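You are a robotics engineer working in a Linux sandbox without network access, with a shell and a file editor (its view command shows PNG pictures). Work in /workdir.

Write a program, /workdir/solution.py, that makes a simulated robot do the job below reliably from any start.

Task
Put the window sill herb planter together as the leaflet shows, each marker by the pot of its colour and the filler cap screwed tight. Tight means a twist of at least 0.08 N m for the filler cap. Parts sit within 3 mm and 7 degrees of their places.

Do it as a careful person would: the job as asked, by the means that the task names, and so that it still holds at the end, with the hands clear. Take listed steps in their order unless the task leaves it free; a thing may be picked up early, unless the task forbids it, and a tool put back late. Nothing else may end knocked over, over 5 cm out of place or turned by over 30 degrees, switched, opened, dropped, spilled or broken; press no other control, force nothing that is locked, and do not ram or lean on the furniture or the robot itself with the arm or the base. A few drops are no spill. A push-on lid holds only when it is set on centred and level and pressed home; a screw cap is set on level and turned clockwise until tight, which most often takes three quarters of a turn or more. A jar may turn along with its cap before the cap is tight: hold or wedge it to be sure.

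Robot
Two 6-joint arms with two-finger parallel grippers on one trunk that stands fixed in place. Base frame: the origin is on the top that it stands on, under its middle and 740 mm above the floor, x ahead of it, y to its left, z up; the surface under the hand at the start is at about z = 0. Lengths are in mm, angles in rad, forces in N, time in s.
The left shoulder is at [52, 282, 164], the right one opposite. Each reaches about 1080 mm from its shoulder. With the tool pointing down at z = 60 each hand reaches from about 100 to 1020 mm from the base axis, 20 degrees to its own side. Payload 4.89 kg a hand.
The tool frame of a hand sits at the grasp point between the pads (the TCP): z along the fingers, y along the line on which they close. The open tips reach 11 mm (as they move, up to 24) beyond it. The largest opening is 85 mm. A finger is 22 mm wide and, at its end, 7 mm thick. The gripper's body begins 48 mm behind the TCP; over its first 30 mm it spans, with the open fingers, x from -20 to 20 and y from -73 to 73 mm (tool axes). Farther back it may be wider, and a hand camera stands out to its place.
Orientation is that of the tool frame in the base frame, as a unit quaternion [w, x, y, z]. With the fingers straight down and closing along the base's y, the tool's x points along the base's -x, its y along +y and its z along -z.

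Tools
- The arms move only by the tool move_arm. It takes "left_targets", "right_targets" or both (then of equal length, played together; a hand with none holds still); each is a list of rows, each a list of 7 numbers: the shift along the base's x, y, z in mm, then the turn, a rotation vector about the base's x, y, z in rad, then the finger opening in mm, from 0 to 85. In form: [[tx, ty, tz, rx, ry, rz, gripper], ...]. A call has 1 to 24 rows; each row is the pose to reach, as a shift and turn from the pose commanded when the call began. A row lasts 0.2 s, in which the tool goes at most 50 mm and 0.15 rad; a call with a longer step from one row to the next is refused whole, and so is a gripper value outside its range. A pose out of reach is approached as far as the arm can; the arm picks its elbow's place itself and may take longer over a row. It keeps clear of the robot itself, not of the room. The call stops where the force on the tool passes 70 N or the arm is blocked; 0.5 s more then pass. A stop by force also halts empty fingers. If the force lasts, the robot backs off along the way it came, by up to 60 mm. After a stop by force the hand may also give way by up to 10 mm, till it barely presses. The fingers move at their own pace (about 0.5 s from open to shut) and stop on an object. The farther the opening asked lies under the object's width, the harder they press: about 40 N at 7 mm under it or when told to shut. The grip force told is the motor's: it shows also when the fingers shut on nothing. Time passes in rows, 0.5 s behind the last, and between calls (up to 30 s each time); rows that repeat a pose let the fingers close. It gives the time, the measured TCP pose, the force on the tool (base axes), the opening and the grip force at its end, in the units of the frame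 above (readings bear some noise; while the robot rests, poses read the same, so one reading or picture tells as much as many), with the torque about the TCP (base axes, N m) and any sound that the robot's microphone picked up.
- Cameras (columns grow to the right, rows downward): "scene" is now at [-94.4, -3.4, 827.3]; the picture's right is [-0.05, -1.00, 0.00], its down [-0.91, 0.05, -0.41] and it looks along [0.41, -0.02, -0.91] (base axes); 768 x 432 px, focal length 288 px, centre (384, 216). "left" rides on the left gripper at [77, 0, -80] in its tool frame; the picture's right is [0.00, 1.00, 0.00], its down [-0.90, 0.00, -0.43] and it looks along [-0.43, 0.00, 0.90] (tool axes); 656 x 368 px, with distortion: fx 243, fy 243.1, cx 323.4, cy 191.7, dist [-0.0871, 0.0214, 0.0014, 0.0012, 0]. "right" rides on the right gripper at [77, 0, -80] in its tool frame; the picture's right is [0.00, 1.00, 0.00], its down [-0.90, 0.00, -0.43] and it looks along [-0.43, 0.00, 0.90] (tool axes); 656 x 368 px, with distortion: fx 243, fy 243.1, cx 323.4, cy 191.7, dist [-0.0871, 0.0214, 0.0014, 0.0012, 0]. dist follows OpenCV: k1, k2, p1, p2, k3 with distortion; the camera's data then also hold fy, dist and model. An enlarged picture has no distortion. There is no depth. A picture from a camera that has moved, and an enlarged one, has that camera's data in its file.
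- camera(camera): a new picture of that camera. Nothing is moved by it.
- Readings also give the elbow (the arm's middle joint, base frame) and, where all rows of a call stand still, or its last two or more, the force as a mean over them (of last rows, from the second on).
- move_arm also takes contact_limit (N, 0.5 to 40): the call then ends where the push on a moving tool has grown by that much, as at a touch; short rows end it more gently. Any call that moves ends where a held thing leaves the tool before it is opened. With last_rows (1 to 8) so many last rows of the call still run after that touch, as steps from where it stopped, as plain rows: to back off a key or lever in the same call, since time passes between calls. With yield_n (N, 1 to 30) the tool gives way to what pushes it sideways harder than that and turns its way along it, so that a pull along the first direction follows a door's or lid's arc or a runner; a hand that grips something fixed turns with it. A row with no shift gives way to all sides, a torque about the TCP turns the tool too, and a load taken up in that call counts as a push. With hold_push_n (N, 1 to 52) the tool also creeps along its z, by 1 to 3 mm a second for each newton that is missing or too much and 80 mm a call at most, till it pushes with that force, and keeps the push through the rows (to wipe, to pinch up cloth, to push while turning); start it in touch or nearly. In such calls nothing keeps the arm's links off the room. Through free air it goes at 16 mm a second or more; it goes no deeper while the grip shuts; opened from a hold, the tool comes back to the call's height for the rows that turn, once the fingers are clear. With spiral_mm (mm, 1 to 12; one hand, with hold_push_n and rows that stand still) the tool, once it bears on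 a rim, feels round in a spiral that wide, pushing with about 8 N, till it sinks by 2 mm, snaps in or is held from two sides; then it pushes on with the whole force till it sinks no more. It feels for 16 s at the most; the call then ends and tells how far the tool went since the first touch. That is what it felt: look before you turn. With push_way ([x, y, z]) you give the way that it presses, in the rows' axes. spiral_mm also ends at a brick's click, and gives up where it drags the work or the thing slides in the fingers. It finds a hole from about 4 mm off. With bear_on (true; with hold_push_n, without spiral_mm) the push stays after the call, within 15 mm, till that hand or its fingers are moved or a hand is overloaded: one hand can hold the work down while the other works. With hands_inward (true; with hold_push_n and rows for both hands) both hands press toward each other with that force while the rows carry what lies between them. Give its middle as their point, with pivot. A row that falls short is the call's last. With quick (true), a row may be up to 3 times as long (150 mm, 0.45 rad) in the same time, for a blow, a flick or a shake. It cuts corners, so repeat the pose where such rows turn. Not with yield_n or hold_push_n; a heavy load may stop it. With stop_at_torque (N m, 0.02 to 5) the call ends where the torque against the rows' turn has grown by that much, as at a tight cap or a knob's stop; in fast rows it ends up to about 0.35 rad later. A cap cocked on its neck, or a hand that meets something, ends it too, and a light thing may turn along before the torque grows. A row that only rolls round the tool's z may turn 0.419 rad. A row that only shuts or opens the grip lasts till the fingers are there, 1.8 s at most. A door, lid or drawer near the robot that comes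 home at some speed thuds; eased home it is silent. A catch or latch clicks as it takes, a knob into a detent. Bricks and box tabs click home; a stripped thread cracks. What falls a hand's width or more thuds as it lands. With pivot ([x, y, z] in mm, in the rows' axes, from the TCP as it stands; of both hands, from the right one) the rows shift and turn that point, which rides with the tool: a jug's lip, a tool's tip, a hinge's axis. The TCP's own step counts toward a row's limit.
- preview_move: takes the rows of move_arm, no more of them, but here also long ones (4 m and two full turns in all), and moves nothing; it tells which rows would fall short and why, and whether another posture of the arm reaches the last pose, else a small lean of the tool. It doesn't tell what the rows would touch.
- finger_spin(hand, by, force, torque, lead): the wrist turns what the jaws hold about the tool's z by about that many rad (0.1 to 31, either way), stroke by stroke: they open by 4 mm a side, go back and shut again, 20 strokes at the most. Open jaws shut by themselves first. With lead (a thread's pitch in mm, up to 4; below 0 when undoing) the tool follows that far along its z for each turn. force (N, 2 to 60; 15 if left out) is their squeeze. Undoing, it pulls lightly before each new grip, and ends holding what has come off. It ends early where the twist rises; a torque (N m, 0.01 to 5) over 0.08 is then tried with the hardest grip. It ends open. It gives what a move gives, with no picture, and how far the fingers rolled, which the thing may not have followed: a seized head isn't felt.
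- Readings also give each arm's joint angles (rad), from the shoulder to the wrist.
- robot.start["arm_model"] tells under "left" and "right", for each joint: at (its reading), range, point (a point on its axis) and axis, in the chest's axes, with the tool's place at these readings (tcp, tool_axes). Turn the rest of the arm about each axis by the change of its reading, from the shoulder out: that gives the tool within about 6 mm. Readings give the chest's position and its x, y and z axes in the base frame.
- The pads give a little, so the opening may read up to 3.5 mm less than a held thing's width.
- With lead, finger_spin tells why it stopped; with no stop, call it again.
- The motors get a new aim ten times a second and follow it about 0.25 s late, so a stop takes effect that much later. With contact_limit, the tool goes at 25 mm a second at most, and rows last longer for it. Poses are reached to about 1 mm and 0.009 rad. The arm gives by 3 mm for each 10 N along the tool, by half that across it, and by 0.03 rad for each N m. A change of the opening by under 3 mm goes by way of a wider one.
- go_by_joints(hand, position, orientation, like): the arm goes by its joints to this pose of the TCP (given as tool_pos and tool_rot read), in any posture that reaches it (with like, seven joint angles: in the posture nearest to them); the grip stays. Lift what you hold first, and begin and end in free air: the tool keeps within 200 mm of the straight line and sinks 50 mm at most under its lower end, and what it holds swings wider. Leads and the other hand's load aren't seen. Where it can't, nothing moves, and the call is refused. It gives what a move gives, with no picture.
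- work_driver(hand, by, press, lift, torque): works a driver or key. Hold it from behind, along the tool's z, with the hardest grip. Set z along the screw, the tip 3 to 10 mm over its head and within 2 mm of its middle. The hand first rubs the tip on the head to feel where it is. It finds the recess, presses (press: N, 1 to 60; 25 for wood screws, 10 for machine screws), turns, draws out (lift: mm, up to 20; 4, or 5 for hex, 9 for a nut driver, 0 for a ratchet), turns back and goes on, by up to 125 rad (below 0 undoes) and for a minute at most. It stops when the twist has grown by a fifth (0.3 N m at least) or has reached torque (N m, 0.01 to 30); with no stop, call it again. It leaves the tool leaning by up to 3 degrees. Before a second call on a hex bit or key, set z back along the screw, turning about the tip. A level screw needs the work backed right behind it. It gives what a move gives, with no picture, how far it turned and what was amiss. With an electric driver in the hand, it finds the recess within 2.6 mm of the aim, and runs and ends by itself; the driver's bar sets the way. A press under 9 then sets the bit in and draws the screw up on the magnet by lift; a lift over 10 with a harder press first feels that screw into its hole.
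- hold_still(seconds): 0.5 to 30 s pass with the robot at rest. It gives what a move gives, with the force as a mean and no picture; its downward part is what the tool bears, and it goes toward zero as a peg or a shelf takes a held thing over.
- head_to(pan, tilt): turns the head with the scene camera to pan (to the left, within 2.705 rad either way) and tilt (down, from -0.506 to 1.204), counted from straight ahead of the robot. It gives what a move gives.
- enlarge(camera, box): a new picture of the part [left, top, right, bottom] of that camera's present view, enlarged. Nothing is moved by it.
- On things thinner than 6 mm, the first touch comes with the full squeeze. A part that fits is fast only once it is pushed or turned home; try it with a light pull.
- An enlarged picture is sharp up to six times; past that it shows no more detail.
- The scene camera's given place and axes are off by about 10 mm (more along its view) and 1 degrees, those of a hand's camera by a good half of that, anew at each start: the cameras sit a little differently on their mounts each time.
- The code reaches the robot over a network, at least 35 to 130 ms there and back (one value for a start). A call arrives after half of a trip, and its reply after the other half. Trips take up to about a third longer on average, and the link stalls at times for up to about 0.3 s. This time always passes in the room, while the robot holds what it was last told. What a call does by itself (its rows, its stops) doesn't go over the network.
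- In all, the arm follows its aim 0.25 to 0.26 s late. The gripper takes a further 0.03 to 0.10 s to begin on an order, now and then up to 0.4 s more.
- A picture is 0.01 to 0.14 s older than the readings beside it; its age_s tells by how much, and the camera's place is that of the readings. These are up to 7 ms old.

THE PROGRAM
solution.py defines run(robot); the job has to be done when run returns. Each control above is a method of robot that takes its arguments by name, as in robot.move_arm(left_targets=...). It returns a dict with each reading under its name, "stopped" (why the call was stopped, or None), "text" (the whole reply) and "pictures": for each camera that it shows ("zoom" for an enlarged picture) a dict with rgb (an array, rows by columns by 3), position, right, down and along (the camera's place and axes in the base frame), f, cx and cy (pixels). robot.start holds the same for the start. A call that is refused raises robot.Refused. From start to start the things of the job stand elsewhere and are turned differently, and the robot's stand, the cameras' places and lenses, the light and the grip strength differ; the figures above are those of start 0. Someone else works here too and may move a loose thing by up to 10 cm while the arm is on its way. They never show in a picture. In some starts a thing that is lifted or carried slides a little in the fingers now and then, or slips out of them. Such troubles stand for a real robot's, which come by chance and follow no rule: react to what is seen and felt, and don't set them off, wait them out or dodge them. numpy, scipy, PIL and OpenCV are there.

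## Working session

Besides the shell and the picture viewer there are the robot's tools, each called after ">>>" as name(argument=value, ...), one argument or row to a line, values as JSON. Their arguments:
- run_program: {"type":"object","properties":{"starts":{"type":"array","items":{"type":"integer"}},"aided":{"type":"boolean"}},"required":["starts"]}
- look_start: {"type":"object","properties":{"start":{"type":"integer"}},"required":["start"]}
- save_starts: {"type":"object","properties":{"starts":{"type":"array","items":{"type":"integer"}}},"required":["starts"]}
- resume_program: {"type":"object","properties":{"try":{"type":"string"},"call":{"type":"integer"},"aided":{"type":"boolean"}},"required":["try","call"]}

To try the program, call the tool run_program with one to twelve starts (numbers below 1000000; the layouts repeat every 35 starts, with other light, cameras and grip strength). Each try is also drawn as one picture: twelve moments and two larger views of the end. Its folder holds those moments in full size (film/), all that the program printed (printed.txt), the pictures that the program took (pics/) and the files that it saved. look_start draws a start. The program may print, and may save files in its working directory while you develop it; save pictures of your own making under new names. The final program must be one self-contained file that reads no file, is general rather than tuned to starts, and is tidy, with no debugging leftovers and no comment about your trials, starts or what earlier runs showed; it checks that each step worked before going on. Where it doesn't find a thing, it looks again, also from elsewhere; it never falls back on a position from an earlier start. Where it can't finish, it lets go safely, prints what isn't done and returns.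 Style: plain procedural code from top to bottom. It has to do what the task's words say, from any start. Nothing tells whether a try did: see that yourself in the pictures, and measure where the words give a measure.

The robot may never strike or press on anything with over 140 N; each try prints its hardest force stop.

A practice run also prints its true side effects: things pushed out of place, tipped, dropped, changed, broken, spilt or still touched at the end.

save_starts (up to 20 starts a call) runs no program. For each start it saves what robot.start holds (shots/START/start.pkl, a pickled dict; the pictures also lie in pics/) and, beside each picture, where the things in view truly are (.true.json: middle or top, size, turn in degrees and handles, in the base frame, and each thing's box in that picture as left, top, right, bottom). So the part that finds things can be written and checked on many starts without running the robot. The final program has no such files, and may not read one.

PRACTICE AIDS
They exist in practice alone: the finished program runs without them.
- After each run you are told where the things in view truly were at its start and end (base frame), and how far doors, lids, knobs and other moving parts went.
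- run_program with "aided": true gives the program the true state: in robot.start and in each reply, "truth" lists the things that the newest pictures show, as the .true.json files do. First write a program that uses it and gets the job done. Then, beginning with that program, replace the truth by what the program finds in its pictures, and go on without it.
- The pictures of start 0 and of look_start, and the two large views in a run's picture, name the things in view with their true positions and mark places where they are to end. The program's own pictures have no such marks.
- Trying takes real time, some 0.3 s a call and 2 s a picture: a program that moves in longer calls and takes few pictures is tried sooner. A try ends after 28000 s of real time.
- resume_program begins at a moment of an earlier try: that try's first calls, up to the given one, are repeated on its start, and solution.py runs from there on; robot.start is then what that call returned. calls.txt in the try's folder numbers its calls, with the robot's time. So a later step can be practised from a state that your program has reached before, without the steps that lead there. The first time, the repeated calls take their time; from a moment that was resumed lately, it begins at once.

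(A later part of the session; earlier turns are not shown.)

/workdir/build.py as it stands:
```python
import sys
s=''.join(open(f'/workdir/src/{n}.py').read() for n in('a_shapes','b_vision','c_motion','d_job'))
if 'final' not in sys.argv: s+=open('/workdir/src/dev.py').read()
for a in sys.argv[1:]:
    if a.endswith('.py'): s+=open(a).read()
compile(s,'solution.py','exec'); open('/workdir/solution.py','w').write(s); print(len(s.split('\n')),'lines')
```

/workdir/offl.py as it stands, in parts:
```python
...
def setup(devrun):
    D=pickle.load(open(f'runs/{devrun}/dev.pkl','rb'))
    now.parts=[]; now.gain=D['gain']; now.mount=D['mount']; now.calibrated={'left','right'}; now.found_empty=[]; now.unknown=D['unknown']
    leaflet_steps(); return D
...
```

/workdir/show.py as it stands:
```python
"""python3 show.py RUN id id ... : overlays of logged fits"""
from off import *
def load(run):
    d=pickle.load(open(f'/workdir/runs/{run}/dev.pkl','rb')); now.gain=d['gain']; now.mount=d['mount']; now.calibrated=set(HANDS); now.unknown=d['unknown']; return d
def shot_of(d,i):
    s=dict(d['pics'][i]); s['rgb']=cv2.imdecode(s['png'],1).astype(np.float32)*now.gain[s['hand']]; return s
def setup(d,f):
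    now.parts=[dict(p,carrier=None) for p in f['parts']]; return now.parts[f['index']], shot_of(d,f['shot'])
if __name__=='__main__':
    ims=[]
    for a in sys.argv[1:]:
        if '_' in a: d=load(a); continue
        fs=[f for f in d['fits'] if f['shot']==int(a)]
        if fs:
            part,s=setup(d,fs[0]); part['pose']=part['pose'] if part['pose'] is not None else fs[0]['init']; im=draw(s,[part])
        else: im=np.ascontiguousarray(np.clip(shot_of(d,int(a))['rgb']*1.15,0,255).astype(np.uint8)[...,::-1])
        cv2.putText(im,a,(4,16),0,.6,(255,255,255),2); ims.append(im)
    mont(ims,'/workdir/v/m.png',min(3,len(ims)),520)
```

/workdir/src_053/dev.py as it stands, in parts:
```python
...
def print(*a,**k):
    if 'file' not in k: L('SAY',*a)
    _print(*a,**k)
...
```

```bash
cd /workdir && python3 - <<'E'
from offl import *
D=setup('053_start66')
last=None
for i,p in enumerate(D['pics']):
    if i>=60:
        c=[(t['centre'],t['tilt']) for t in p['truth'] if t['name']=='wick cup']
        if i<90: print(i,p['n'],c)
E
python3 show.py 053_start66 64 65 72 73 74 75 76 77; sed -n 125,127p runs/053_start66/dev.txt | cut -c1-100; sed -n 208,216p runs/053_start66/calls.txt; grep -n "thud" runs/053_start66/dev.txt | cut -c1-200
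```

```text
60 194 [([331.0, -3.0, 133.0], 0), ([341.0, -78.0, 57.0], 0), ([72.0, 263.0, 30.0], 0)]
61 195 [([330.0, -3.0, 133.0], 0), ([341.0, -78.0, 57.0], 0), ([72.0, 263.0, 30.0], 0)]
62 203 [([331.0, -3.0, 57.0], 0), ([340.0, -78.0, 57.0], 0), ([72.0, 263.0, 30.0], 0)]
63 204 [([331.0, -3.0, 57.0], 0), ([340.0, -78.0, 57.0], 0), ([72.0, 263.0, 30.0], 0)]
64 206 [([331.0, -3.0, 57.0], 0), ([340.0, -78.0, 57.0], 0), ([72.0, 263.0, 30.0], 0)]
65 208 [([331.0, -3.0, 57.0], 0), ([340.0, -78.0, 57.0], 0), ([72.0, 263.0, 30.0], 0)]
66 214 [([331.0, -3.0, 57.0], 0), ([340.0, -78.0, 57.0], 0), ([-366.0, 140.0, -717.0], 81)]
67 215 [([331.0, -3.0, 57.0], 0), ([340.0, -78.0, 57.0], 0), ([-318.0, 161.0, -717.0], 81)]
68 217 [([331.0, -3.0, 57.0], 0), ([340.0, -78.0, 57.0], 0), ([-165.0, 104.0, -717.0], 81)]
69 218 [([331.0, -3.0, 57.0], 0), ([340.0, -78.0, 57.0], 0), ([-159.0, 96.0, -717.0], 81)]
70 220 [([331.0, -3.0, 57.0], 0), ([340.0, -78.0, 57.0], 0), ([-159.0, 95.0, -717.0], 81)]
71 221 [([331.0, -3.0, 57.0], 0), ([340.0, -78.0, 57.0], 0), ([-159.0, 95.0, -717.0], 81)]
72 224 [([331.0, -3.0, 57.0], 0), ([340.0, -78.0, 57.0], 0), ([-159.0, 95.0, -717.0], 81)]
73 226 [([331.0, -3.0, 57.0], 0), ([340.0, -78.0, 57.0], 0), ([-159.0, 95.0, -717.0], 81)]
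74 228 [([331.0, -3.0, 57.0], 0), ([340.0, -78.0, 57.0], 0), ([-159.0, 95.0, -717.0], 81)]
75 232 [([331.0, -3.0, 57.0], 0), ([340.0, -78.0, 57.0], 0), ([-159.0, 95.0, -717.0], 81)]
76 234 [([331.0, -3.0, 57.0], 0), ([340.0, -78.0, 57.0], 0), ([-159.0, 95.0, -717.0], 81)]
77 236 [([331.0, -3.0, 57.0], 0), ([340.0, -78.0, 57.0], 0), ([-159.0, 95.0, -717.0], 81)]
78 238 [([331.0, -3.0, 57.0], 0), ([340.0, -78.0, 57.0], 0), ([-159.0, 95.0, -717.0], 81)]
79 241 [([331.0, -3.0, 57.0], 0), ([340.0, -78.0, 57.0], 0), ([-159.0, 95.0, -717.0], 81)]
80 244 [([331.0, -3.0, 57.0], 0), ([340.0, -78.0, 57.0], 0), ([-159.0, 95.0, -717.0], 81)]
81 246 [([331.0, -3.0, 57.0], 0), ([340.0, -78.0, 57.0], 0), ([-159.0, 95.0, -717.0], 81)]
82 247 [([331.0, -3.0, 57.0], 0), ([340.0, -78.0, 57.0], 0), ([-159.0, 95.0, -717.0], 81)]
83 249 [([331.0, -3.0, 57.0], 0), ([340.0, -78.0, 57.0], 0), ([-159.0, 95.0, -717.0], 81)]
84 250 [([331.0, -3.0, 57.0], 0), ([340.0, -78.0, 57.0], 0), ([-159.0, 95.0, -717.0], 81)]
85 252 [([331.0, -3.0, 57.0], 0), ([340.0, -78.0, 57.0], 0), ([-159.0, 95.0, -717.0], 81)]
86 253 [([331.0, -3.0, 57.0], 0), ([340.0, -78.0, 57.0], 0), ([-159.0, 95.0, -717.0], 81)]
87 256 [([331.0, -3.0, 57.0], 0), ([340.0, -78.0, 57.0], 0), ([-159.0, 95.0, -717.0], 81)]
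88 258 [([331.0, -3.0, 57.0], 0), ([340.0, -78.0, 57.0], 0), ([-159.0, 95.0, -717.0], 81)]
89 260 [([331.0, -3.0, 57.0], 0), ([340.0, -78.0, 57.0], 0), ([-159.0, 95.0, -717.0], 81)]
[210 421s]     move_arm l {'contact_limit': 5} [ 71.9 258.9  58.9] w 68.3 F [0.7, -0.2, 0.0] [] 
[212 424s]     move_arm l {} [ 71.2 258.7  89.3] w 0.0 F [-0.2, -0.2, -0.4] ['stopped in row 4 (left
[212 427s] SAY cup: the cup left the fingers
208 329.3 s move_arm
209 329.7 s enlarge
210 330.2 s enlarge
211 331.1 s move_arm
212 331.9 s move_arm
213 333.6 s move_arm
214 334.5 s move_arm
215 339.3 s move_arm
216 340.5 s move_arm
129:[213 427s]     move_arm l {} [275.8  65.3 185.1] w 85.2 F [0.3, 0.7, -0.2] ['heard: thud, thud'] 
```

View /workdir/v/m.png

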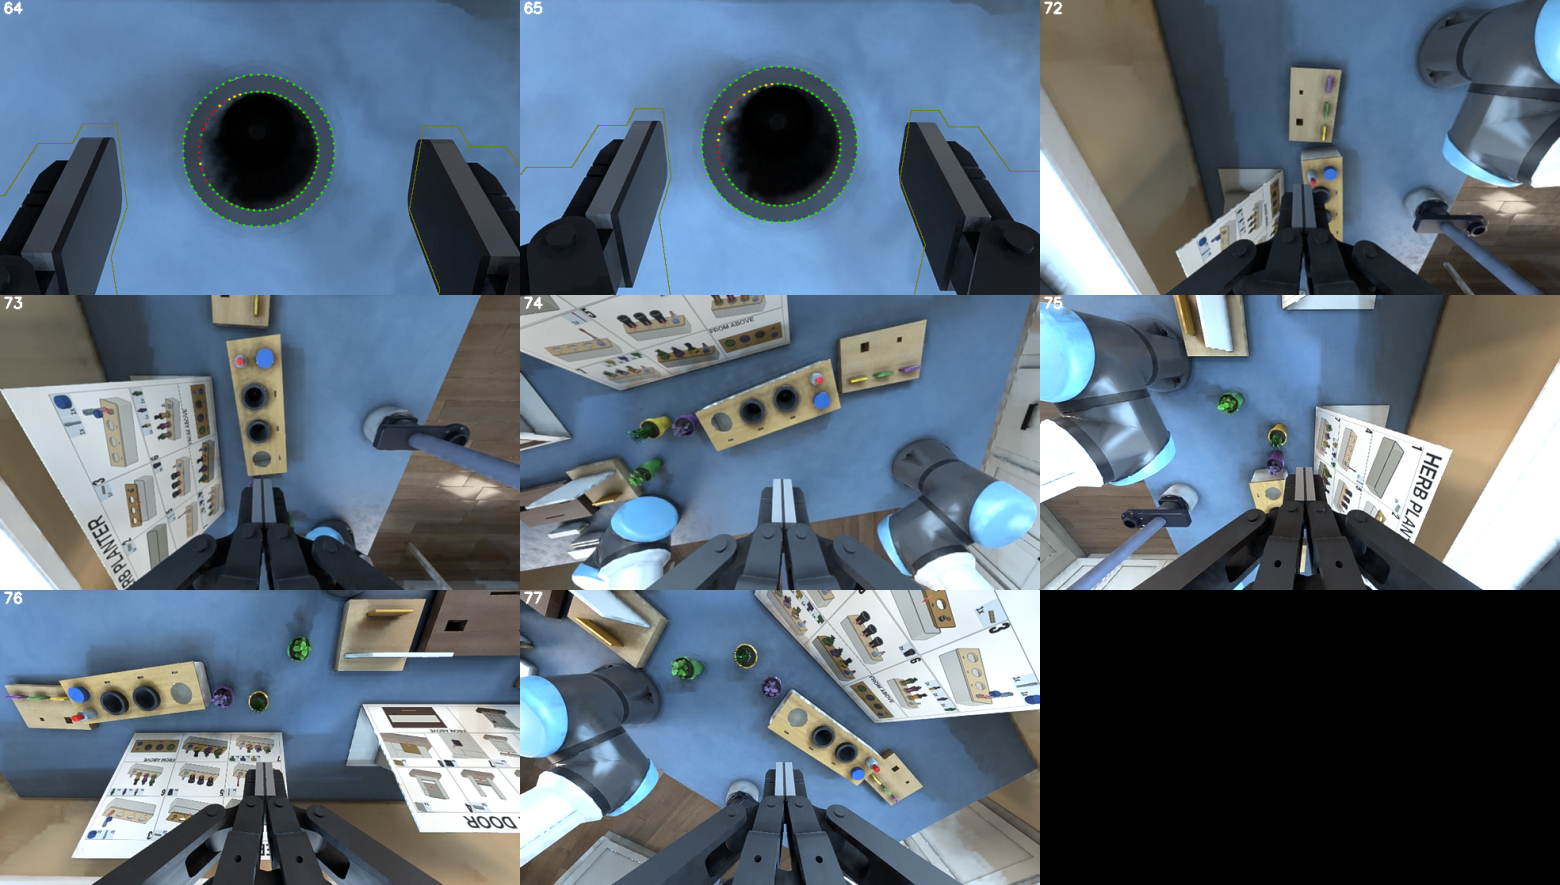

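```bash
cd /workdir && awk '$2>417 && $2<434' runs/053_start66/calls.txt; cat > solution.py <<'E'
def run(robot):
    def show(r):
        print(r.get('clock'), r.get('left_width'), [(t['centre'], t['tilt']) for t in r.get('truth', []) if t['name'] == 'wick cup'][2:], [l for l in r['text'].split('\n') if 'heard' in l or 'stopped' in l])
    show(robot.start)
    for k in range(8):
        show(robot.camera(camera='left'))
        if k > 2:
            show(robot.hold_still(seconds=0.5))
E
```

```text
288 417.8 s move_arm
289 418.2 s enlarge
290 419.5 s move_arm
291 419.9 s enlarge
292 420.9 s move_arm
293 423.1 s move_arm
294 424.5 s move_arm
295 426.9 s move_arm
296 427.0 s preview_move
297 427.1 s preview_move
298 431.5 s move_arm
299 431.9 s enlarge
300 432.4 s enlarge
301 432.6 s preview_move
302 432.7 s preview_move
```

>>> resume_program(
  try="053_start66",
  call=295,
  aided=true,
)

```text
start 66: the program ran to its end; ended at 433 s after 13 calls; force stops 0; side effects: hp cup2 on the floor; picture: runs/054_start66/film.png
truly, at the start (base frame, mm): planter trough middle [325.0, -34.0, 33.0], turned -83.0 degrees; planter lid middle [151.0, 11.0, 13.0], turned -97.0 degrees; wick cup middle [190.0, 237.0, 30.0], turned -68.0 degrees; basil pot middle [235.0, 326.0, 51.0], turned -174.0 degrees; basil marker middle [337.0, -294.0, 30.0], turned -92.0 degrees; wick cup middle [337.0, 336.0, 30.0], turned -83.0 degrees; sage pot middle [331.0, 162.0, 51.0], turned -176.0 degrees; sage marker middle [335.0, -349.0, 30.0], turned -92.0 degrees; wick cup middle [72.0, 263.0, 30.0], turned 167.0 degrees; chives pot middle [341.0, 243.0, 54.0], turned -120.0 degrees; chives marker middle [339.0, -239.0, 30.0], turned -92.0 degrees; gauge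 tube middle [398.0, -261.0, 49.0], turned -92.0 degrees; float stick middle [396.0, -331.0, 56.0], turned -92.0 degrees; filler cap middle [234.0, -302.0, 8.0], turned -140.0 degrees; parts holder middle [367.0, -295.0, 14.0], turned -92.0 degrees; leaflet middle [455.0, 722.0, 133.0], turned -90.0 degrees
truly, at the end (base frame, mm): planter trough middle [325.0, -34.0, 33.0], turned -83.0 degrees; planter lid middle [325.0, -34.0, 72.0], turned -83.0 degrees; wick cup middle [331.0, -3.0, 57.0], turned 175.0 degrees; basil pot middle [235.0, 326.0, 51.0], turned -174.0 degrees; basil marker middle [337.0, -294.0, 30.0], turned -92.0 degrees; wick cup middle [340.0, -78.0, 57.0], turned -150.0 degrees; sage pot middle [331.0, 162.0, 51.0], turned -176.0 degrees; sage marker middle [335.0, -349.0, 30.0], turned -92.0 degrees; wick cup middle [-239.0, 157.0, -717.0], turned 7.0 degrees; chives pot middle [341.0, 243.0, 54.0], turned -120.0 degrees; chives marker middle [339.0, -239.0, 30.0], turned -92.0 degrees; gauge tube middle [366.0, -143.0, 60.0], turned -125.0 degrees; float stick middle [365.0, -143.0, 72.0], turned -69.0 degrees; filler cap middle [321.0, -149.0, 80.0], turned -158.0 degrees; panel holder middle [211.0, 497.0, 14.0], turned -90.0 degrees; door panel middle [246.0, 497.0, 74.0], turned -90.0 degrees
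426.9 0.0 [([-25.0, 144.0, 23.0], 81)] ['stopped in row 4 (left hand): the held thing left the tool; the commanded pose is now the measured one']
None None [([-31.0, 142.0, 23.0], 81)] []
None None [([-41.0, 140.0, 23.0], 81)] []
None None [([-49.0, 139.0, 23.0], 81)] []
None None [([-56.0, 138.0, 23.0], 81)] []
428.4 0.0 [([-108.0, 143.0, 23.0], 81)] []
None None [([-109.0, 143.0, 23.0], 82)] []
429.6 0.0 [([-286.0, -104.0, -697.0], 79)] ['heard: thud, thud']
None None [([-308.0, -114.0, -711.0], 88)] []
430.8 0.0 [([-435.0, 9.0, -717.0], 81)] []
None None [([-435.0, 22.0, -717.0], 81)] []
432.0 0.0 [([-359.0, 145.0, -717.0], 81)] []
None None [([-349.0, 150.0, -717.0], 81)] []
433.2 0.0 [([-242.0, 158.0, -717.0], 81)] []
```

```bash
cd /workdir && cat > x7.py <<'E'
GRIP = 0
def run(robot):
    def show(r):
        print(r.get('clock'), r.get('left_width'), r.get('left_gripper_force'), [(t['centre'], t['tilt']) for t in r.get('truth', []) if t['name'] == 'wick cup'][2:], [l[:60] for l in r['text'].split('\n') if 'heard' in l or 'stopped' in l])
    show(robot.move_arm(left_targets=[[0, 0, 0, 0, 0, 0, GRIP]] * 2))
    show(robot.move_arm(left_targets=[[0, 0, 7.5 * k, 0, 0, 0, GRIP] for k in (1, 2, 3, 4)]))
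    for k in range(2):
        show(robot.hold_still(seconds=1))
E
cp x7.py solution.py
```

```text
(no output)
```

>>> resume_program(
  try="053_start66",
  call=293,
  aided=true,
)

```text
start 66: the program ran to its end; ended at 430 s after 4 calls; force stops 0; side effects: none; picture: runs/055_start66/film.png
truly, at the start (base frame, mm): planter trough middle [325.0, -34.0, 33.0], turned -83.0 degrees; planter lid middle [151.0, 11.0, 13.0], turned -97.0 degrees; wick cup middle [190.0, 237.0, 30.0], turned -68.0 degrees; basil pot middle [235.0, 326.0, 51.0], turned -174.0 degrees; basil marker middle [337.0, -294.0, 30.0], turned -92.0 degrees; wick cup middle [337.0, 336.0, 30.0], turned -83.0 degrees; sage pot middle [331.0, 162.0, 51.0], turned -176.0 degrees; sage marker middle [335.0, -349.0, 30.0], turned -92.0 degrees; wick cup middle [72.0, 263.0, 30.0], turned 167.0 degrees; chives pot middle [341.0, 243.0, 54.0], turned -120.0 degrees; chives marker middle [339.0, -239.0, 30.0], turned -92.0 degrees; gauge tube middle [398.0, -261.0, 49.0], turned -92.0 degrees; float stick middle [396.0, -331.0, 56.0], turned -92.0 degrees; filler cap middle [234.0, -302.0, 8.0], turned -140.0 degrees; parts holder middle [367.0, -295.0, 14.0], turned -92.0 degrees; leaflet middle [455.0, 722.0, 133.0], turned -90.0 degrees
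truly, at the end (base frame, mm): planter trough middle [325.0, -34.0, 33.0], turned -83.0 degrees; planter lid middle [325.0, -34.0, 72.0], turned -83.0 degrees; wick cup middle [331.0, -3.0, 57.0], turned 175.0 degrees; basil pot middle [235.0, 326.0, 51.0], turned -174.0 degrees; basil marker middle [337.0, -294.0, 30.0], turned -92.0 degrees; wick cup middle [340.0, -78.0, 57.0], turned -150.0 degrees; sage pot middle [331.0, 162.0, 51.0], turned -176.0 degrees; sage marker middle [335.0, -349.0, 30.0], turned -92.0 degrees; wick cup middle [5.0, 173.0, 23.0], turned 24.0 degrees; chives pot middle [341.0, 243.0, 54.0], turned -120.0 degrees; chives marker middle [339.0, -239.0, 30.0], turned -92.0 degrees; gauge tube middle [366.0, -143.0, 60.0], turned -125.0 degrees; float stick middle [365.0, -143.0, 72.0], turned -69.0 degrees; filler cap middle [321.0, -149.0, 80.0], turned -158.0 degrees; panel holder middle [211.0, 497.0, 14.0], turned -90.0 degrees; parts holder middle [367.0, -295.0, 14.0], turned -92.0 degrees
424.5 50.3 43.4 [([71.0, 263.0, 30.0], 0)] []
426.9 0.0 27.1 [([24.0, 178.0, 23.0], 81)] ['stopped in row 4 (left hand): the held thing left the tool; ']
428.5 0.0 26.7 [([5.0, 173.0, 23.0], 81)] []
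430.1 0.0 26.7 [([5.0, 173.0, 23.0], 81)] []
```

```bash
cd /workdir && sed 's/^GRIP = 0/GRIP = 44.5/' x7.py > solution.py
```

```text
(no output)
```

>>> resume_program(
  try="053_start66",
  call=293,
  aided=true,
)

```text
start 66: the program ran to its end; ended at 430 s after 4 calls; force stops 0; side effects: hp cup2 is still touched; picture: runs/056_start66/film.png
truly, at the start (base frame, mm): planter trough middle [325.0, -34.0, 33.0], turned -83.0 degrees; planter lid middle [151.0, 11.0, 13.0], turned -97.0 degrees; wick cup middle [190.0, 237.0, 30.0], turned -68.0 degrees; basil pot middle [235.0, 326.0, 51.0], turned -174.0 degrees; basil marker middle [337.0, -294.0, 30.0], turned -92.0 degrees; wick cup middle [337.0, 336.0, 30.0], turned -83.0 degrees; sage pot middle [331.0, 162.0, 51.0], turned -176.0 degrees; sage marker middle [335.0, -349.0, 30.0], turned -92.0 degrees; wick cup middle [72.0, 263.0, 30.0], turned 167.0 degrees; chives pot middle [341.0, 243.0, 54.0], turned -120.0 degrees; chives marker middle [339.0, -239.0, 30.0], turned -92.0 degrees; gauge tube middle [398.0, -261.0, 49.0], turned -92.0 degrees; float stick middle [396.0, -331.0, 56.0], turned -92.0 degrees; filler cap middle [234.0, -302.0, 8.0], turned -140.0 degrees; parts holder middle [367.0, -295.0, 14.0], turned -92.0 degrees; leaflet middle [455.0, 722.0, 133.0], turned -90.0 degrees
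truly, at the end (base frame, mm): planter trough middle [325.0, -34.0, 33.0], turned -83.0 degrees; planter lid middle [325.0, -34.0, 72.0], turned -83.0 degrees; wick cup middle [331.0, -3.0, 57.0], turned 175.0 degrees; basil pot middle [235.0, 326.0, 51.0], turned -174.0 degrees; basil marker middle [337.0, -294.0, 30.0], turned -92.0 degrees; wick cup middle [340.0, -78.0, 57.0], turned -150.0 degrees; sage pot middle [331.0, 162.0, 51.0], turned -176.0 degrees; sage marker middle [335.0, -349.0, 30.0], turned -92.0 degrees; wick cup middle [71.0, 263.0, 60.0], turned 168.0 degrees; chives pot middle [341.0, 243.0, 54.0], turned -120.0 degrees; chives marker middle [339.0, -239.0, 30.0], turned -92.0 degrees; gauge tube middle [366.0, -143.0, 60.0], turned -125.0 degrees; float stick middle [365.0, -143.0, 72.0], turned -69.0 degrees; filler cap middle [321.0, -149.0, 80.0], turned -158.0 degrees; panel holder middle [211.0, 497.0, 14.0], turned -90.0 degrees; door panel middle [246.0, 497.0, 74.0], turned -90.0 degrees
425.0 50.3 26.1 [([71.0, 263.0, 30.0], 0)] []
426.4 50.3 26.9 [([71.0, 263.0, 60.0], 0)] []
428.0 50.3 26.4 [([71.0, 263.0, 60.0], 0)] []
429.6 50.3 25.9 [([71.0, 263.0, 60.0], 0)] []
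```

```bash
cd /workdir && cat > solution.py <<'E'
GRIP = 0
def run(robot):
    def show(r):
        print(r.get('clock'), r.get('left_tool_pos'), r.get('left_width'), r.get('left_gripper_force'), [(t['centre'], t['tilt']) for t in r.get('truth', []) if t['name'] == 'wick cup'][2:], [l[:60] for l in r['text'].split('\n') if 'heard' in l or 'stopped' in l])
    show(robot.move_arm(left_targets=[[0, 0, 0, 0, 0, 0, GRIP]] * 2))
    show(robot.hold_still(seconds=2))
    for k in range(10):
        show(robot.move_arm(left_targets=[[0, 0, 6, 0, 0, 0, GRIP]]))
E
```

```text
(no output)
```

>>> resume_program(
  try="053_start66",
  call=293,
  aided=true,
)

```text
start 66: the program ran to its end; ended at 435 s after 12 calls; force stops 0; side effects: hp cup2 is still touched; picture: runs/057_start66/film.png
truly, at the start (base frame, mm): planter trough middle [325.0, -34.0, 33.0], turned -83.0 degrees; planter lid middle [151.0, 11.0, 13.0], turned -97.0 degrees; wick cup middle [190.0, 237.0, 30.0], turned -68.0 degrees; basil pot middle [235.0, 326.0, 51.0], turned -174.0 degrees; basil marker middle [337.0, -294.0, 30.0], turned -92.0 degrees; wick cup middle [337.0, 336.0, 30.0], turned -83.0 degrees; sage pot middle [331.0, 162.0, 51.0], turned -176.0 degrees; sage marker middle [335.0, -349.0, 30.0], turned -92.0 degrees; wick cup middle [72.0, 263.0, 30.0], turned 167.0 degrees; chives pot middle [341.0, 243.0, 54.0], turned -120.0 degrees; chives marker middle [339.0, -239.0, 30.0], turned -92.0 degrees; gauge tube middle [398.0, -261.0, 49.0], turned -92.0 degrees; float stick middle [396.0, -331.0, 56.0], turned -92.0 degrees; filler cap middle [234.0, -302.0, 8.0], turned -140.0 degrees; parts holder middle [367.0, -295.0, 14.0], turned -92.0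 degrees; leaflet middle [455.0, 722.0, 133.0], turned -90.0 degrees
truly, at the end (base frame, mm): planter trough middle [325.0, -34.0, 33.0], turned -83.0 degrees; planter lid middle [325.0, -34.0, 72.0], turned -83.0 degrees; wick cup middle [331.0, -3.0, 57.0], turned 175.0 degrees; basil pot middle [235.0, 326.0, 51.0], turned -174.0 degrees; basil marker middle [337.0, -294.0, 30.0], turned -92.0 degrees; wick cup middle [340.0, -78.0, 57.0], turned -150.0 degrees; sage pot middle [331.0, 162.0, 51.0], turned -176.0 degrees; sage marker middle [335.0, -349.0, 30.0], turned -92.0 degrees; wick cup middle [71.0, 263.0, 90.0], turned 168.0 degrees; chives pot middle [341.0, 243.0, 54.0], turned -120.0 degrees; chives marker middle [339.0, -239.0, 30.0], turned -92.0 degrees; gauge tube middle [366.0, -143.0, 60.0], turned -125.0 degrees; float stick middle [365.0, -143.0, 72.0], turned -69.0 degrees; filler cap middle [321.0, -149.0, 80.0], turned -158.0 degrees; panel holder middle [211.0, 497.0, 14.0], turned -90.0 degrees; door panel middle [246.0, 497.0, 74.0], turned -90.0 degrees
424.5 [71.5, 258.6, 59.2] 50.3 43.4 [([71.0, 263.0, 30.0], 0)] []
427.1 [71.5, 258.6, 59.3] 50.3 44.2 [([71.0, 263.0, 30.0], 0)] []
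427.9 [71.4, 258.7, 64.7] 50.3 43.7 [([71.0, 263.0, 35.0], 0)] []
428.7 [71.5, 259.0, 70.8] 50.3 43.2 [([71.0, 263.0, 41.0], 0)] []
429.5 [71.3, 258.8, 77.0] 50.3 43.8 [([71.0, 263.0, 47.0], 0)] []
430.3 [71.1, 259.1, 83.1] 50.3 44.4 [([71.0, 263.0, 53.0], 0)] []
431.1 [71.4, 259.0, 89.4] 50.3 44.2 [([71.0, 263.0, 60.0], 0)] []
431.9 [70.9, 259.4, 95.2] 50.3 44.2 [([71.0, 263.0, 66.0], 0)] []
432.7 [71.0, 259.3, 101.4] 50.3 43.8 [([71.0, 263.0, 72.0], 0)] []
433.5 [70.9, 259.3, 107.6] 50.3 44.0 [([71.0, 263.0, 78.0], 0)] []
434.3 [71.0, 259.3, 112.9] 50.3 43.6 [([71.0, 263.0, 83.0], 0)] []
435.1 [70.9, 259.6, 119.5] 50.3 43.3 [([71.0, 263.0, 90.0], 0)] []
```

```bash
cd /workdir && diff -r src src_053 && python3 build.py final && cp solution.py final_058.py && awk 'length>120' solution.py; python3 unused.py | grep -v shadows; grep -n -i -E "debug|DEV\b|truth|pickle|imwrite|open\(" solution.py; tail -8 solution.py
```

```text
1652 lines
unused top ['run']
    while steps and attempt(*steps[0]):
        steps.pop(0)
    for hand in sorted(HANDS, key=lambda hand: hand not in now.busy):
        clear_hand(hand)
    for step, part in steps:
        print(f"Not done: {'putting in' if step is install else 'screwing tight'} the {part['kind']}")
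    if not steps:
        print("The planter is put together.")
```

>>> run_program(
  starts=[200,201,202,203,204,205,206,207,208,209],
)

```text
start 200: the program ran to its end; ended at 595 s after 503 calls; force stops 0; side effects: none; picture: runs/058_start200/film.png
truly, at the start (base frame, mm): planter trough middle [397.0, -15.0, 33.0], turned -108.0 degrees; planter lid middle [176.0, 85.0, 13.0], turned -99.0 degrees; wick cup middle [426.0, 233.0, 30.0], turned -108.0 degrees; basil pot middle [278.0, 356.0, 51.0], turned 6.0 degrees; basil marker middle [375.0, -296.0, 30.0], turned -86.0 degrees; sage pot middle [310.0, 193.0, 51.0], turned -64.0 degrees; sage marker middle [379.0, -351.0, 30.0], turned -86.0 degrees; wick cup middle [457.0, 348.0, 30.0], turned 139.0 degrees; chives pot middle [358.0, 337.0, 54.0], turned 161.0 degrees; chives marker middle [371.0, -241.0, 30.0], turned -86.0 degrees; gauge tube middle [433.0, -257.0, 49.0], turned -86.0 degrees; float stick middle [438.0, -326.0, 56.0], turned -86.0 degrees; filler cap middle [305.0, -226.0, 8.0], turned -152.0 degrees; parts holder middle [405.0, -294.0, 14.0], turned -86.0 degrees; leaflet middle [505.0, 722.0, 133.0], turned -90.0 degrees; door panel middle [296.0, 497.0, 74.0], turned -90.0 degrees
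truly, at the end (base frame, mm): planter trough middle [397.0, -15.0, 33.0], turned -108.0 degrees; planter lid middle [396.0, -15.0, 72.0], turned -108.0 degrees; wick cup middle [414.0, 11.0, 57.0], turned -160.0 degrees; basil pot middle [440.0, 82.0, 87.0], turned -67.0 degrees; basil marker middle [397.0, 97.0, 74.0], turned -108.0 degrees; wick cup middle [439.0, 82.0, 57.0], turned 72.0 degrees; sage pot middle [415.0, 10.0, 87.0], turned -119.0 degrees; sage marker middle [373.0, 24.0, 74.0], turned -108.0 degrees; wick cup middle [391.0, -62.0, 57.0], turned 39.0 degrees; chives pot middle [391.0, -62.0, 90.0], turned 82.0 degrees; chives marker middle [349.0, -48.0, 74.0], turned -108.0 degrees; gauge tube middle [386.0, -129.0, 60.0], turned -127.0 degrees; float stick middle [385.0, -129.0, 72.0], turned -87.0 degrees; filler cap middle [344.0, -117.0, 80.0], turned -129.0 degrees; door panel middle [296.0, 497.0, 74.0], turned -90.0 degrees; panel holder middle [261.0, 497.0, 14.0], turned -90.0 degrees
cup: the left hand fell short of its way
The planter is put together.

start 201: the program ran to its end; ended at 573 s after 452 calls; force stops 0; side effects: none; picture: runs/058_start201/film.png
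truly, at the start (base frame, mm): planter trough middle [413.0, -37.0, 33.0], turned -88.0 degrees; planter lid middle [197.0, -7.0, 13.0], turned 73.0 degrees; wick cup middle [206.0, 230.0, 30.0], turned 148.0 degrees; basil pot middle [410.0, 359.0, 51.0], turned 118.0 degrees; basil marker middle [442.0, -334.0, 30.0], turned -78.0 degrees; wick cup middle [314.0, 267.0, 30.0], turned 167.0 degrees; sage pot middle [395.0, 228.0, 51.0], turned -42.0 degrees; sage marker middle [454.0, -388.0, 30.0], turned -78.0 degrees; wick cup middle [79.0, 227.0, 30.0], turned -134.0 degrees; chives pot middle [492.0, 280.0, 54.0], turned 154.0 degrees; chives marker middle [431.0, -280.0, 30.0], turned -78.0 degrees; gauge tube middle [494.0, -288.0, 49.0], turned -78.0 degrees; float stick middle [508.0, -356.0, 56.0], turned -78.0 degrees; filler cap middle [262.0, -220.0, 8.0], turned 115.0 degrees; leaflet middle [623.0, 3.0, 133.0], turned -92.0 degrees; parts holder middle [472.0, -328.0, 14.0], turned -78.0 degrees
truly, at the end (base frame, mm): planter trough middle [413.0, -37.0, 33.0], turned -88.0 degrees; planter lid middle [412.0, -36.0, 72.0], turned -88.0 degrees; wick cup middle [419.0, 70.0, 57.0], turned 34.0 degrees; basil pot middle [419.0, 70.0, 87.0], turned 115.0 degrees; basil marker middle [375.0, 69.0, 74.0], turned -88.0 degrees; wick cup middle [424.0, -82.0, 57.0], turned 137.0 degrees; sage pot middle [421.0, -6.0, 87.0], turned -72.0 degrees; sage marker middle [377.0, -7.0, 74.0], turned -88.0 degrees; wick cup middle [422.0, -5.0, 57.0], turned 91.0 degrees; chives pot middle [424.0, -83.0, 90.0], turned 114.0 degrees; chives marker middle [380.0, -83.0, 74.0], turned -88.0 degrees; gauge tube middle [442.0, -148.0, 60.0], turned -48.0 degrees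; float stick middle [441.0, -148.0, 72.0], turned -69.0 degrees; filler cap middle [398.0, -150.0, 80.0], turned 107.0 degrees; door panel middle [296.0, 497.0, 74.0], turned -90.0 degrees; name plate middle [221.0, 497.0, 33.0], turned -90.0 degrees
The planter is put together.

start 202: the program ran to its end; ended at 568 s after 451 calls; force stops 0; side effects: none; picture: runs/058_start202/film.png
truly, at the start (base frame, mm): planter trough middle [418.0, -23.0, 33.0], turned -93.0 degrees; planter lid middle [272.0, -68.0, 13.0], turned 95.0 degrees; wick cup middle [141.0, 133.0, 30.0], turned -10.0 degrees; basil pot middle [287.0, 342.0, 51.0], turned 130.0 degrees; basil marker middle [319.0, -337.0, 30.0], turned -79.0 degrees; sage pot middle [241.0, 171.0, 51.0], turned -143.0 degrees; sage marker middle [329.0, -391.0, 30.0], turned -79.0 degrees; wick cup middle [331.0, 252.0, 30.0], turned 21.0 degrees; chives pot middle [455.0, 185.0, 54.0], turned -121.0 degrees; chives marker middle [309.0, -283.0, 30.0], turned -79.0 degrees; gauge tube middle [372.0, -292.0, 49.0], turned -79.0 degrees; float stick middle [385.0, -361.0, 56.0], turned -79.0 degrees; filler cap middle [129.0, -255.0, 8.0], turned 55.0 degrees; leaflet middle [621.0, 94.0, 133.0], turned -89.0 degrees; door panel middle [296.0, 497.0, 74.0], turned -90.0 degrees; parts holder middle [349.0, -332.0, 14.0], turned -79.0 degrees
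truly, at the end (base frame, mm): planter trough middle [418.0, -23.0, 33.0], turned -93.0 degrees; planter lid middle [418.0, -23.0, 72.0], turned -93.0 degrees; wick cup middle [429.0, 6.0, 57.0], turned -11.0 degrees; basil pot middle [434.0, 82.0, 87.0], turned 30.0 degrees; basil marker middle [390.0, 85.0, 74.0], turned -93.0 degrees; wick cup middle [433.0, 83.0, 57.0], turned 58.0 degrees; sage pot middle [430.0, 6.0, 87.0], turned -171.0 degrees; sage marker middle [385.0, 9.0, 74.0], turned -93.0 degrees; wick cup middle [425.0, -70.0, 57.0], turned -12.0 degrees; chives pot middle [425.0, -70.0, 90.0], turned -82.0 degrees; chives marker middle [381.0, -67.0, 74.0], turned -93.0 degrees; gauge tube middle [436.0, -137.0, 60.0], turned -60.0 degrees; float stick middle [436.0, -137.0, 72.0], turned -63.0 degrees; filler cap middle [393.0, -135.0, 80.0], turned 8.0 degrees; door panel middle [296.0, 497.0, 74.0], turned -90.0 degrees; name plate middle [221.0, 497.0, 33.0], turned -90.0 degrees
The planter is put together.

start 203: the program ran to its end; ended at 600 s after 512 calls; force stops 0; side effects: none; picture: runs/058_start203/film.png
truly, at the start (base frame, mm): planter trough middle [411.0, 10.0, 33.0], turned -80.0 degrees; planter lid middle [137.0, 56.0, 13.0], turned 96.0 degrees; basil pot middle [556.0, 293.0, 51.0], turned 68.0 degrees; basil marker middle [286.0, -298.0, 30.0], turned -106.0 degrees; wick cup middle [448.0, 341.0, 30.0], turned -123.0 degrees; sage pot middle [288.0, 120.0, 51.0], turned -179.0 degrees; sage marker middle [272.0, -351.0, 30.0], turned -106.0 degrees; wick cup middle [253.0, 348.0, 30.0], turned 88.0 degrees; chives pot middle [384.0, 246.0, 54.0], turned -25.0 degrees; chives marker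 middle [301.0, -245.0, 30.0], turned -106.0 degrees; gauge tube middle [354.0, -281.0, 49.0], turned -106.0 degrees; float stick middle [335.0, -348.0, 56.0], turned -106.0 degrees; filler cap middle [263.0, -92.0, 8.0], turned -118.0 degrees; leaflet middle [621.0, 22.0, 133.0], turned -87.0 degrees; parts holder middle [315.0, -306.0, 14.0], turned -106.0 degrees; door panel middle [296.0, 497.0, 74.0], turned -90.0 degrees
truly, at the end (base frame, mm): planter trough middle [412.0, 9.0, 33.0], turned -80.0 degrees; planter lid middle [412.0, 9.0, 72.0], turned -80.0 degrees; wick cup middle [405.0, 116.0, 57.0], turned -75.0 degrees; basil pot middle [405.0, 117.0, 87.0], turned 153.0 degrees; basil marker middle [361.0, 108.0, 74.0], turned -80.0 degrees; wick cup middle [417.0, 40.0, 57.0], turned -163.0 degrees; sage pot middle [417.0, 40.0, 87.0], turned 169.0 degrees; sage marker middle [374.0, 33.0, 74.0], turned -80.0 degrees; wick cup middle [430.0, -35.0, 57.0], turned -107.0 degrees; chives pot middle [429.0, -36.0, 90.0], turned -46.0 degrees; chives marker middle [387.0, -42.0, 74.0], turned -80.0 degrees; gauge tube middle [457.0, -98.0, 60.0], turned -122.0 degrees; float stick middle [456.0, -98.0, 72.0], turned -81.0 degrees; filler cap middle [414.0, -105.0, 80.0], turned -151.0 degrees; door panel middle [296.0, 497.0, 74.0], turned -90.0 degrees; name plate middle [221.0, 497.0, 33.0], turned -90.0 degrees
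The planter is put together.

start 204: the program ran to its end; ended at 625 s after 490 calls; force stops 0; side effects: none; picture: runs/058_start204/film.png
truly, at the start (base frame, mm): planter trough middle [369.0, 45.0, 33.0], turned -94.0 degrees; planter lid middle [160.0, 13.0, 13.0], turned 93.0 degrees; wick cup middle [129.0, 293.0, 30.0], turned 62.0 degrees; basil pot middle [332.0, 402.0, 51.0], turned -167.0 degrees; basil marker middle [294.0, -282.0, 30.0], turned -104.0 degrees; wick cup middle [215.0, 290.0, 30.0], turned -90.0 degrees; sage pot middle [244.0, 216.0, 51.0], turned 134.0 degrees; sage marker middle [281.0, -336.0, 30.0], turned -104.0 degrees; wick cup middle [400.0, 271.0, 30.0], turned 101.0 degrees; chives pot middle [294.0, 324.0, 54.0], turned -143.0 degrees; chives marker middle [307.0, -229.0, 30.0], turned -104.0 degrees; gauge tube middle [361.0, -262.0, 49.0], turned -104.0 degrees; float stick middle [344.0, -330.0, 56.0], turned -104.0 degrees; filler cap middle [203.0, -235.0, 8.0], turned -77.0 degrees; leaflet middle [557.0, 3.0, 133.0], turned -87.0 degrees; leaflet middle [455.0, 772.0, 133.0], turned -90.0 degrees
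truly, at the end (base frame, mm): planter trough middle [370.0, 45.0, 33.0], turned -94.0 degrees; planter lid middle [370.0, 45.0, 72.0], turned -94.0 degrees; wick cup middle [387.0, 151.0, 57.0], turned 161.0 degrees; basil pot middle [388.0, 150.0, 87.0], turned 164.0 degrees; basil marker middle [344.0, 153.0, 74.0], turned -94.0 degrees; wick cup middle [382.0, 74.0, 57.0], turned 64.0 degrees; sage pot middle [382.0, 74.0, 87.0], turned 100.0 degrees; sage marker middle [338.0, 77.0, 74.0], turned -94.0 degrees; wick cup middle [377.0, -1.0, 57.0], turned 17.0 degrees; chives pot middle [376.0, -2.0, 90.0], turned 160.0 degrees; chives marker middle [332.0, 2.0, 74.0], turned -94.0 degrees; gauge tube middle [387.0, -69.0, 60.0], turned -120.0 degrees; float stick middle [386.0, -69.0, 72.0], turned -96.0 degrees; filler cap middle [343.0, -66.0, 80.0], turned -134.0 degrees; door panel middle [246.0, 547.0, 74.0], turned -90.0 degrees; panel holder middle [211.0, 547.0, 14.0], turned -90.0 degrees
The planter is put together.

start 205: the program ran to its end; ended at 656 s after 506 calls; force stops 0; side effects: none; picture: runs/058_start205/film.png
truly, at the start (base frame, mm): planter trough middle [346.0, -64.0, 33.0], turned -94.0 degrees; planter lid middle [168.0, -62.0, 13.0], turned 82.0 degrees; wick cup middle [258.0, 159.0, 30.0], turned -99.0 degrees; basil pot middle [419.0, 322.0, 51.0], turned 5.0 degrees; basil marker middle [310.0, -349.0, 30.0], turned -73.0 degrees; wick cup middle [0.0, 119.0, 30.0], turned 15.0 degrees; sage pot middle [376.0, 193.0, 51.0], turned 101.0 degrees; sage marker middle [326.0, -401.0, 30.0], turned -73.0 degrees; wick cup middle [118.0, 143.0, 30.0], turned -97.0 degrees; chives pot middle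 [311.0, 269.0, 54.0], turned -156.0 degrees; chives marker middle [294.0, -296.0, 30.0], turned -73.0 degrees; gauge tube middle [357.0, -298.0, 49.0], turned -73.0 degrees; float stick middle [377.0, -365.0, 56.0], turned -73.0 degrees; filler cap middle [206.0, -330.0, 8.0], turned 154.0 degrees; leaflet middle [551.0, -66.0, 133.0], turned -86.0 degrees; parts holder middle [339.0, -340.0, 14.0], turned -73.0 degrees
truly, at the end (base frame, mm): planter trough middle [347.0, -64.0, 33.0], turned -94.0 degrees; planter lid middle [347.0, -65.0, 72.0], turned -94.0 degrees; wick cup middle [353.0, -112.0, 57.0], turned -137.0 degrees; basil pot middle [365.0, 40.0, 87.0], turned 3.0 degrees; basil marker middle [321.0, 44.0, 74.0], turned -95.0 degrees; wick cup middle [365.0, 40.0, 57.0], turned 148.0 degrees; sage pot middle [359.0, -36.0, 87.0], turned 54.0 degrees; sage marker middle [315.0, -32.0, 74.0], turned -94.0 degrees; wick cup middle [359.0, -36.0, 57.0], turned -96.0 degrees; chives pot middle [353.0, -111.0, 90.0], turned 154.0 degrees; chives marker middle [309.0, -108.0, 74.0], turned -95.0 degrees; gauge tube middle [364.0, -179.0, 60.0], turned -56.0 degrees; float stick middle [364.0, -179.0, 72.0], turned -57.0 degrees; filler cap middle [320.0, -176.0, 80.0], turned 120.0 degrees; door panel middle [246.0, 447.0, 74.0], turned -90.0 degrees; leaflet middle [455.0, 672.0, 133.0], turned -90.0 degrees
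cup: the cup is no longer where it was seen
The planter is put together.

start 206: the program ran to its end; ended at 572 s after 453 calls; force stops 0; side effects: none; picture: runs/058_start206/film.png
truly, at the start (base frame, mm): planter trough middle [325.0, -34.0, 33.0], turned -83.0 degrees; planter lid middle [151.0, 11.0, 13.0], turned -97.0 degrees; wick cup middle [190.0, 237.0, 30.0], turned -68.0 degrees; basil pot middle [235.0, 326.0, 51.0], turned -174.0 degrees; basil marker middle [337.0, -294.0, 30.0], turned -92.0 degrees; wick cup middle [337.0, 336.0, 30.0], turned -83.0 degrees; sage pot middle [331.0, 162.0, 51.0], turned -176.0 degrees; sage marker middle [335.0, -349.0, 30.0], turned -92.0 degrees; wick cup middle [72.0, 263.0, 30.0], turned 167.0 degrees; chives pot middle [341.0, 243.0, 54.0], turned -120.0 degrees; chives marker middle [339.0, -239.0, 30.0], turned -92.0 degrees; gauge tube middle [398.0, -261.0, 49.0], turned -92.0 degrees; float stick middle [396.0, -331.0, 56.0], turned -92.0 degrees; filler cap middle [234.0, -302.0, 8.0], turned -140.0 degrees; leaflet middle [537.0, 99.0, 133.0], turned -89.0 degrees; parts holder middle [367.0, -295.0, 14.0], turned -92.0 degrees
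truly, at the end (base frame, mm): planter trough middle [325.0, -34.0, 33.0], turned -83.0 degrees; planter lid middle [324.0, -35.0, 72.0], turned -83.0 degrees; wick cup middle [321.0, 71.0, 57.0], turned -98.0 degrees; basil pot middle [322.0, 71.0, 87.0], turned 161.0 degrees; basil marker middle [277.0, 67.0, 74.0], turned -83.0 degrees; wick cup middle [341.0, -79.0, 57.0], turned -150.0 degrees; sage pot middle [330.0, -4.0, 87.0], turned -139.0 degrees; sage marker middle [287.0, -9.0, 74.0], turned -83.0 degrees; wick cup middle [330.0, -3.0, 57.0], turned 36.0 degrees; chives pot middle [341.0, -80.0, 90.0], turned -157.0 degrees; chives marker middle [296.0, -84.0, 74.0], turned -83.0 degrees; gauge tube middle [365.0, -144.0, 60.0], turned -137.0 degrees; float stick middle [364.0, -144.0, 72.0], turned -70.0 degrees; filler cap middle [321.0, -149.0, 80.0], turned -135.0 degrees; door panel middle [246.0, 497.0, 74.0], turned -90.0 degrees; panel holder middle [211.0, 497.0, 14.0], turned -90.0 degrees
The planter is put together.

start 207: the program ran to its end; ended at 639 s after 515 calls; force stops 0; side effects: none; picture: runs/058_start207/film.png
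truly, at the start (base frame, mm): planter trough middle [412.0, -6.0, 33.0], turned -95.0 degrees; planter lid middle [151.0, 176.0, 13.0], turned -94.0 degrees; wick cup middle [281.0, 21.0, 30.0], turned -26.0 degrees; basil pot middle [397.0, 401.0, 51.0], turned -46.0 degrees; basil marker middle [307.0, -352.0, 30.0], turned -67.0 degrees; wick cup middle [397.0, 297.0, 30.0], turned -158.0 degrees; sage pot middle [441.0, 191.0, 51.0], turned -83.0 degrees; sage marker middle [328.0, -402.0, 30.0], turned -67.0 degrees; wick cup middle [297.0, 298.0, 30.0], turned -155.0 degrees; chives pot middle [263.0, 212.0, 54.0], turned 13.0 degrees; chives marker middle [285.0, -301.0, 30.0], turned -67.0 degrees; gauge tube middle [348.0, -296.0, 49.0], turned -67.0 degrees; float stick middle [376.0, -360.0, 56.0], turned -67.0 degrees; filler cap middle [147.0, -98.0, 8.0], turned 172.0 degrees; leaflet middle [627.0, 4.0, 133.0], turned -90.0 degrees; door panel middle [296.0, 497.0, 74.0], turned -90.0 degrees
truly, at the end (base frame, mm): planter trough middle [412.0, -7.0, 33.0], turned -94.0 degrees; planter lid middle [412.0, -8.0, 72.0], turned -94.0 degrees; wick cup middle [419.0, -54.0, 57.0], turned -16.0 degrees; basil pot middle [430.0, 97.0, 87.0], turned -78.0 degrees; basil marker middle [386.0, 101.0, 74.0], turned -94.0 degrees; wick cup middle [425.0, 21.0, 57.0], turned 158.0 degrees; sage pot middle [424.0, 21.0, 87.0], turned -59.0 degrees; sage marker middle [380.0, 25.0, 74.0], turned -94.0 degrees; wick cup middle [430.0, 98.0, 57.0], turned 88.0 degrees; chives pot middle [420.0, -54.0, 90.0], turned -21.0 degrees; chives marker middle [375.0, -51.0, 74.0], turned -95.0 degrees; gauge tube middle [429.0, -123.0, 60.0], turned -49.0 degrees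; float stick middle [428.0, -123.0, 72.0], turned -52.0 degrees; filler cap middle [385.0, -119.0, 80.0], turned 123.0 degrees; door panel middle [294.0, 498.0, 74.0], turned -90.0 degrees; panel holder middle [261.0, 497.0, 14.0], turned -90.0 degrees
cup: the cup is no longer where it was seen
cup: the left hand fell short of its way
cup: the left hand fell short of its way
The planter is put together.

start 208: the program ran to its end; ended at 730 s after 563 calls; force stops 0; side effects: none; picture: runs/058_start208/film.png
truly, at the start (base frame, mm): planter trough middle [359.0, 17.0, 33.0], turned -86.0 degrees; planter lid middle [156.0, 19.0, 13.0], turned 93.0 degrees; wick cup middle [481.0, 312.0, 30.0], turned -20.0 degrees; basil pot middle [495.0, 388.0, 51.0], turned 167.0 degrees; basil marker middle [366.0, -295.0, 30.0], turned -101.0 degrees; wick cup middle [304.0, 233.0, 30.0], turned 7.0 degrees; sage pot middle [403.0, 229.0, 51.0], turned -144.0 degrees; sage marker middle [355.0, -349.0, 30.0], turned -101.0 degrees; wick cup middle [155.0, 234.0, 30.0], turned 102.0 degrees; chives pot middle [381.0, 363.0, 54.0], turned -40.0 degrees; chives marker middle [376.0, -241.0, 30.0], turned -101.0 degrees; gauge tube middle [431.0, -272.0, 49.0], turned -101.0 degrees; float stick middle [418.0, -340.0, 56.0], turned -101.0 degrees; filler cap middle [283.0, -294.0, 8.0], turned 118.0 degrees; leaflet middle [572.0, 43.0, 133.0], turned -86.0 degrees; door panel middle [296.0, 497.0, 74.0], turned -90.0 degrees
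truly, at the end (base frame, mm): planter trough middle [360.0, 16.0, 33.0], turned -86.0 degrees; planter lid middle [360.0, 16.0, 72.0], turned -86.0 degrees; wick cup middle [367.0, 47.0, 57.0], turned 3.0 degrees; basil pot middle [363.0, 122.0, 87.0], turned 57.0 degrees; basil marker middle [318.0, 120.0, 74.0], turned -85.0 degrees; wick cup middle [373.0, -29.0, 57.0], turned 19.0 degrees; sage pot middle [368.0, 47.0, 87.0], turned 145.0 degrees; sage marker middle [324.0, 44.0, 74.0], turned -86.0 degrees; wick cup middle [362.0, 123.0, 57.0], turned -146.0 degrees; chives pot middle [373.0, -29.0, 90.0], turned -100.0 degrees; chives marker middle [329.0, -32.0, 74.0], turned -85.0 degrees; gauge tube middle [394.0, -95.0, 60.0], turned -136.0 degrees; float stick middle [394.0, -95.0, 72.0], turned -94.0 degrees; filler cap middle [349.0, -98.0, 80.0], turned 124.0 degrees; door panel middle [296.0, 497.0, 74.0], turned -90.0 degrees; panel holder middle [261.0, 497.0, 14.0], turned -90.0 degrees
basil pot: the basil pot left the fingers
The planter is put together.

start 209: the program ran to its end; ended at 564 s after 471 calls; force stops 0; side effects: none; picture: runs/058_start209/film.png
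truly, at the start (base frame, mm): planter trough middle [403.0, -21.0, 33.0], turned -79.0 degrees; planter lid middle [172.0, -70.0, 13.0], turned -83.0 degrees; wick cup middle [256.0, 260.0, 30.0], turned -114.0 degrees; basil pot middle [499.0, 387.0, 51.0], turned 54.0 degrees; basil marker middle [333.0, -352.0, 30.0], turned -77.0 degrees; wick cup middle [163.0, 310.0, 30.0], turned 85.0 degrees; sage pot middle [372.0, 235.0, 51.0], turned -158.0 degrees; sage marker middle [345.0, -406.0, 30.0], turned -77.0 degrees; wick cup middle [81.0, 158.0, 30.0], turned 93.0 degrees; chives pot middle [273.0, 169.0, 54.0], turned -27.0 degrees; chives marker middle [320.0, -298.0, 30.0], turned -77.0 degrees; gauge tube middle [383.0, -304.0, 49.0], turned -77.0 degrees; float stick middle [399.0, -373.0, 56.0], turned -77.0 degrees; filler cap middle [225.0, -301.0, 8.0], turned 47.0 degrees; leaflet middle [618.0, -25.0, 133.0], turned -89.0 degrees; parts holder middle [362.0, -345.0, 14.0], turned -77.0 degrees
truly, at the end (base frame, mm): planter trough middle [404.0, -21.0, 33.0], turned -79.0 degrees; planter lid middle [403.0, -21.0, 72.0], turned -79.0 degrees; wick cup middle [421.0, -64.0, 57.0], turned -20.0 degrees; basil pot middle [392.0, 85.0, 87.0], turned 53.0 degrees; basil marker middle [350.0, 77.0, 74.0], turned -79.0 degrees; wick cup middle [393.0, 86.0, 57.0], turned 160.0 degrees; sage pot middle [406.0, 11.0, 87.0], turned -179.0 degrees; sage marker middle [364.0, 3.0, 74.0], turned -79.0 degrees; wick cup middle [407.0, 11.0, 57.0], turned 114.0 degrees; chives pot middle [421.0, -65.0, 90.0], turned -39.0 degrees; chives marker middle [378.0, -72.0, 74.0], turned -79.0 degrees; gauge tube middle [451.0, -126.0, 60.0], turned -41.0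 degrees; float stick middle [450.0, -126.0, 72.0], turned -44.0 degrees; filler cap middle [407.0, -135.0, 80.0], turned 24.0 degrees; door panel middle [296.0, 497.0, 74.0], turned -90.0 degrees; panel holder middle [261.0, 497.0, 14.0], turned -90.0 degrees
The planter is put together.
```

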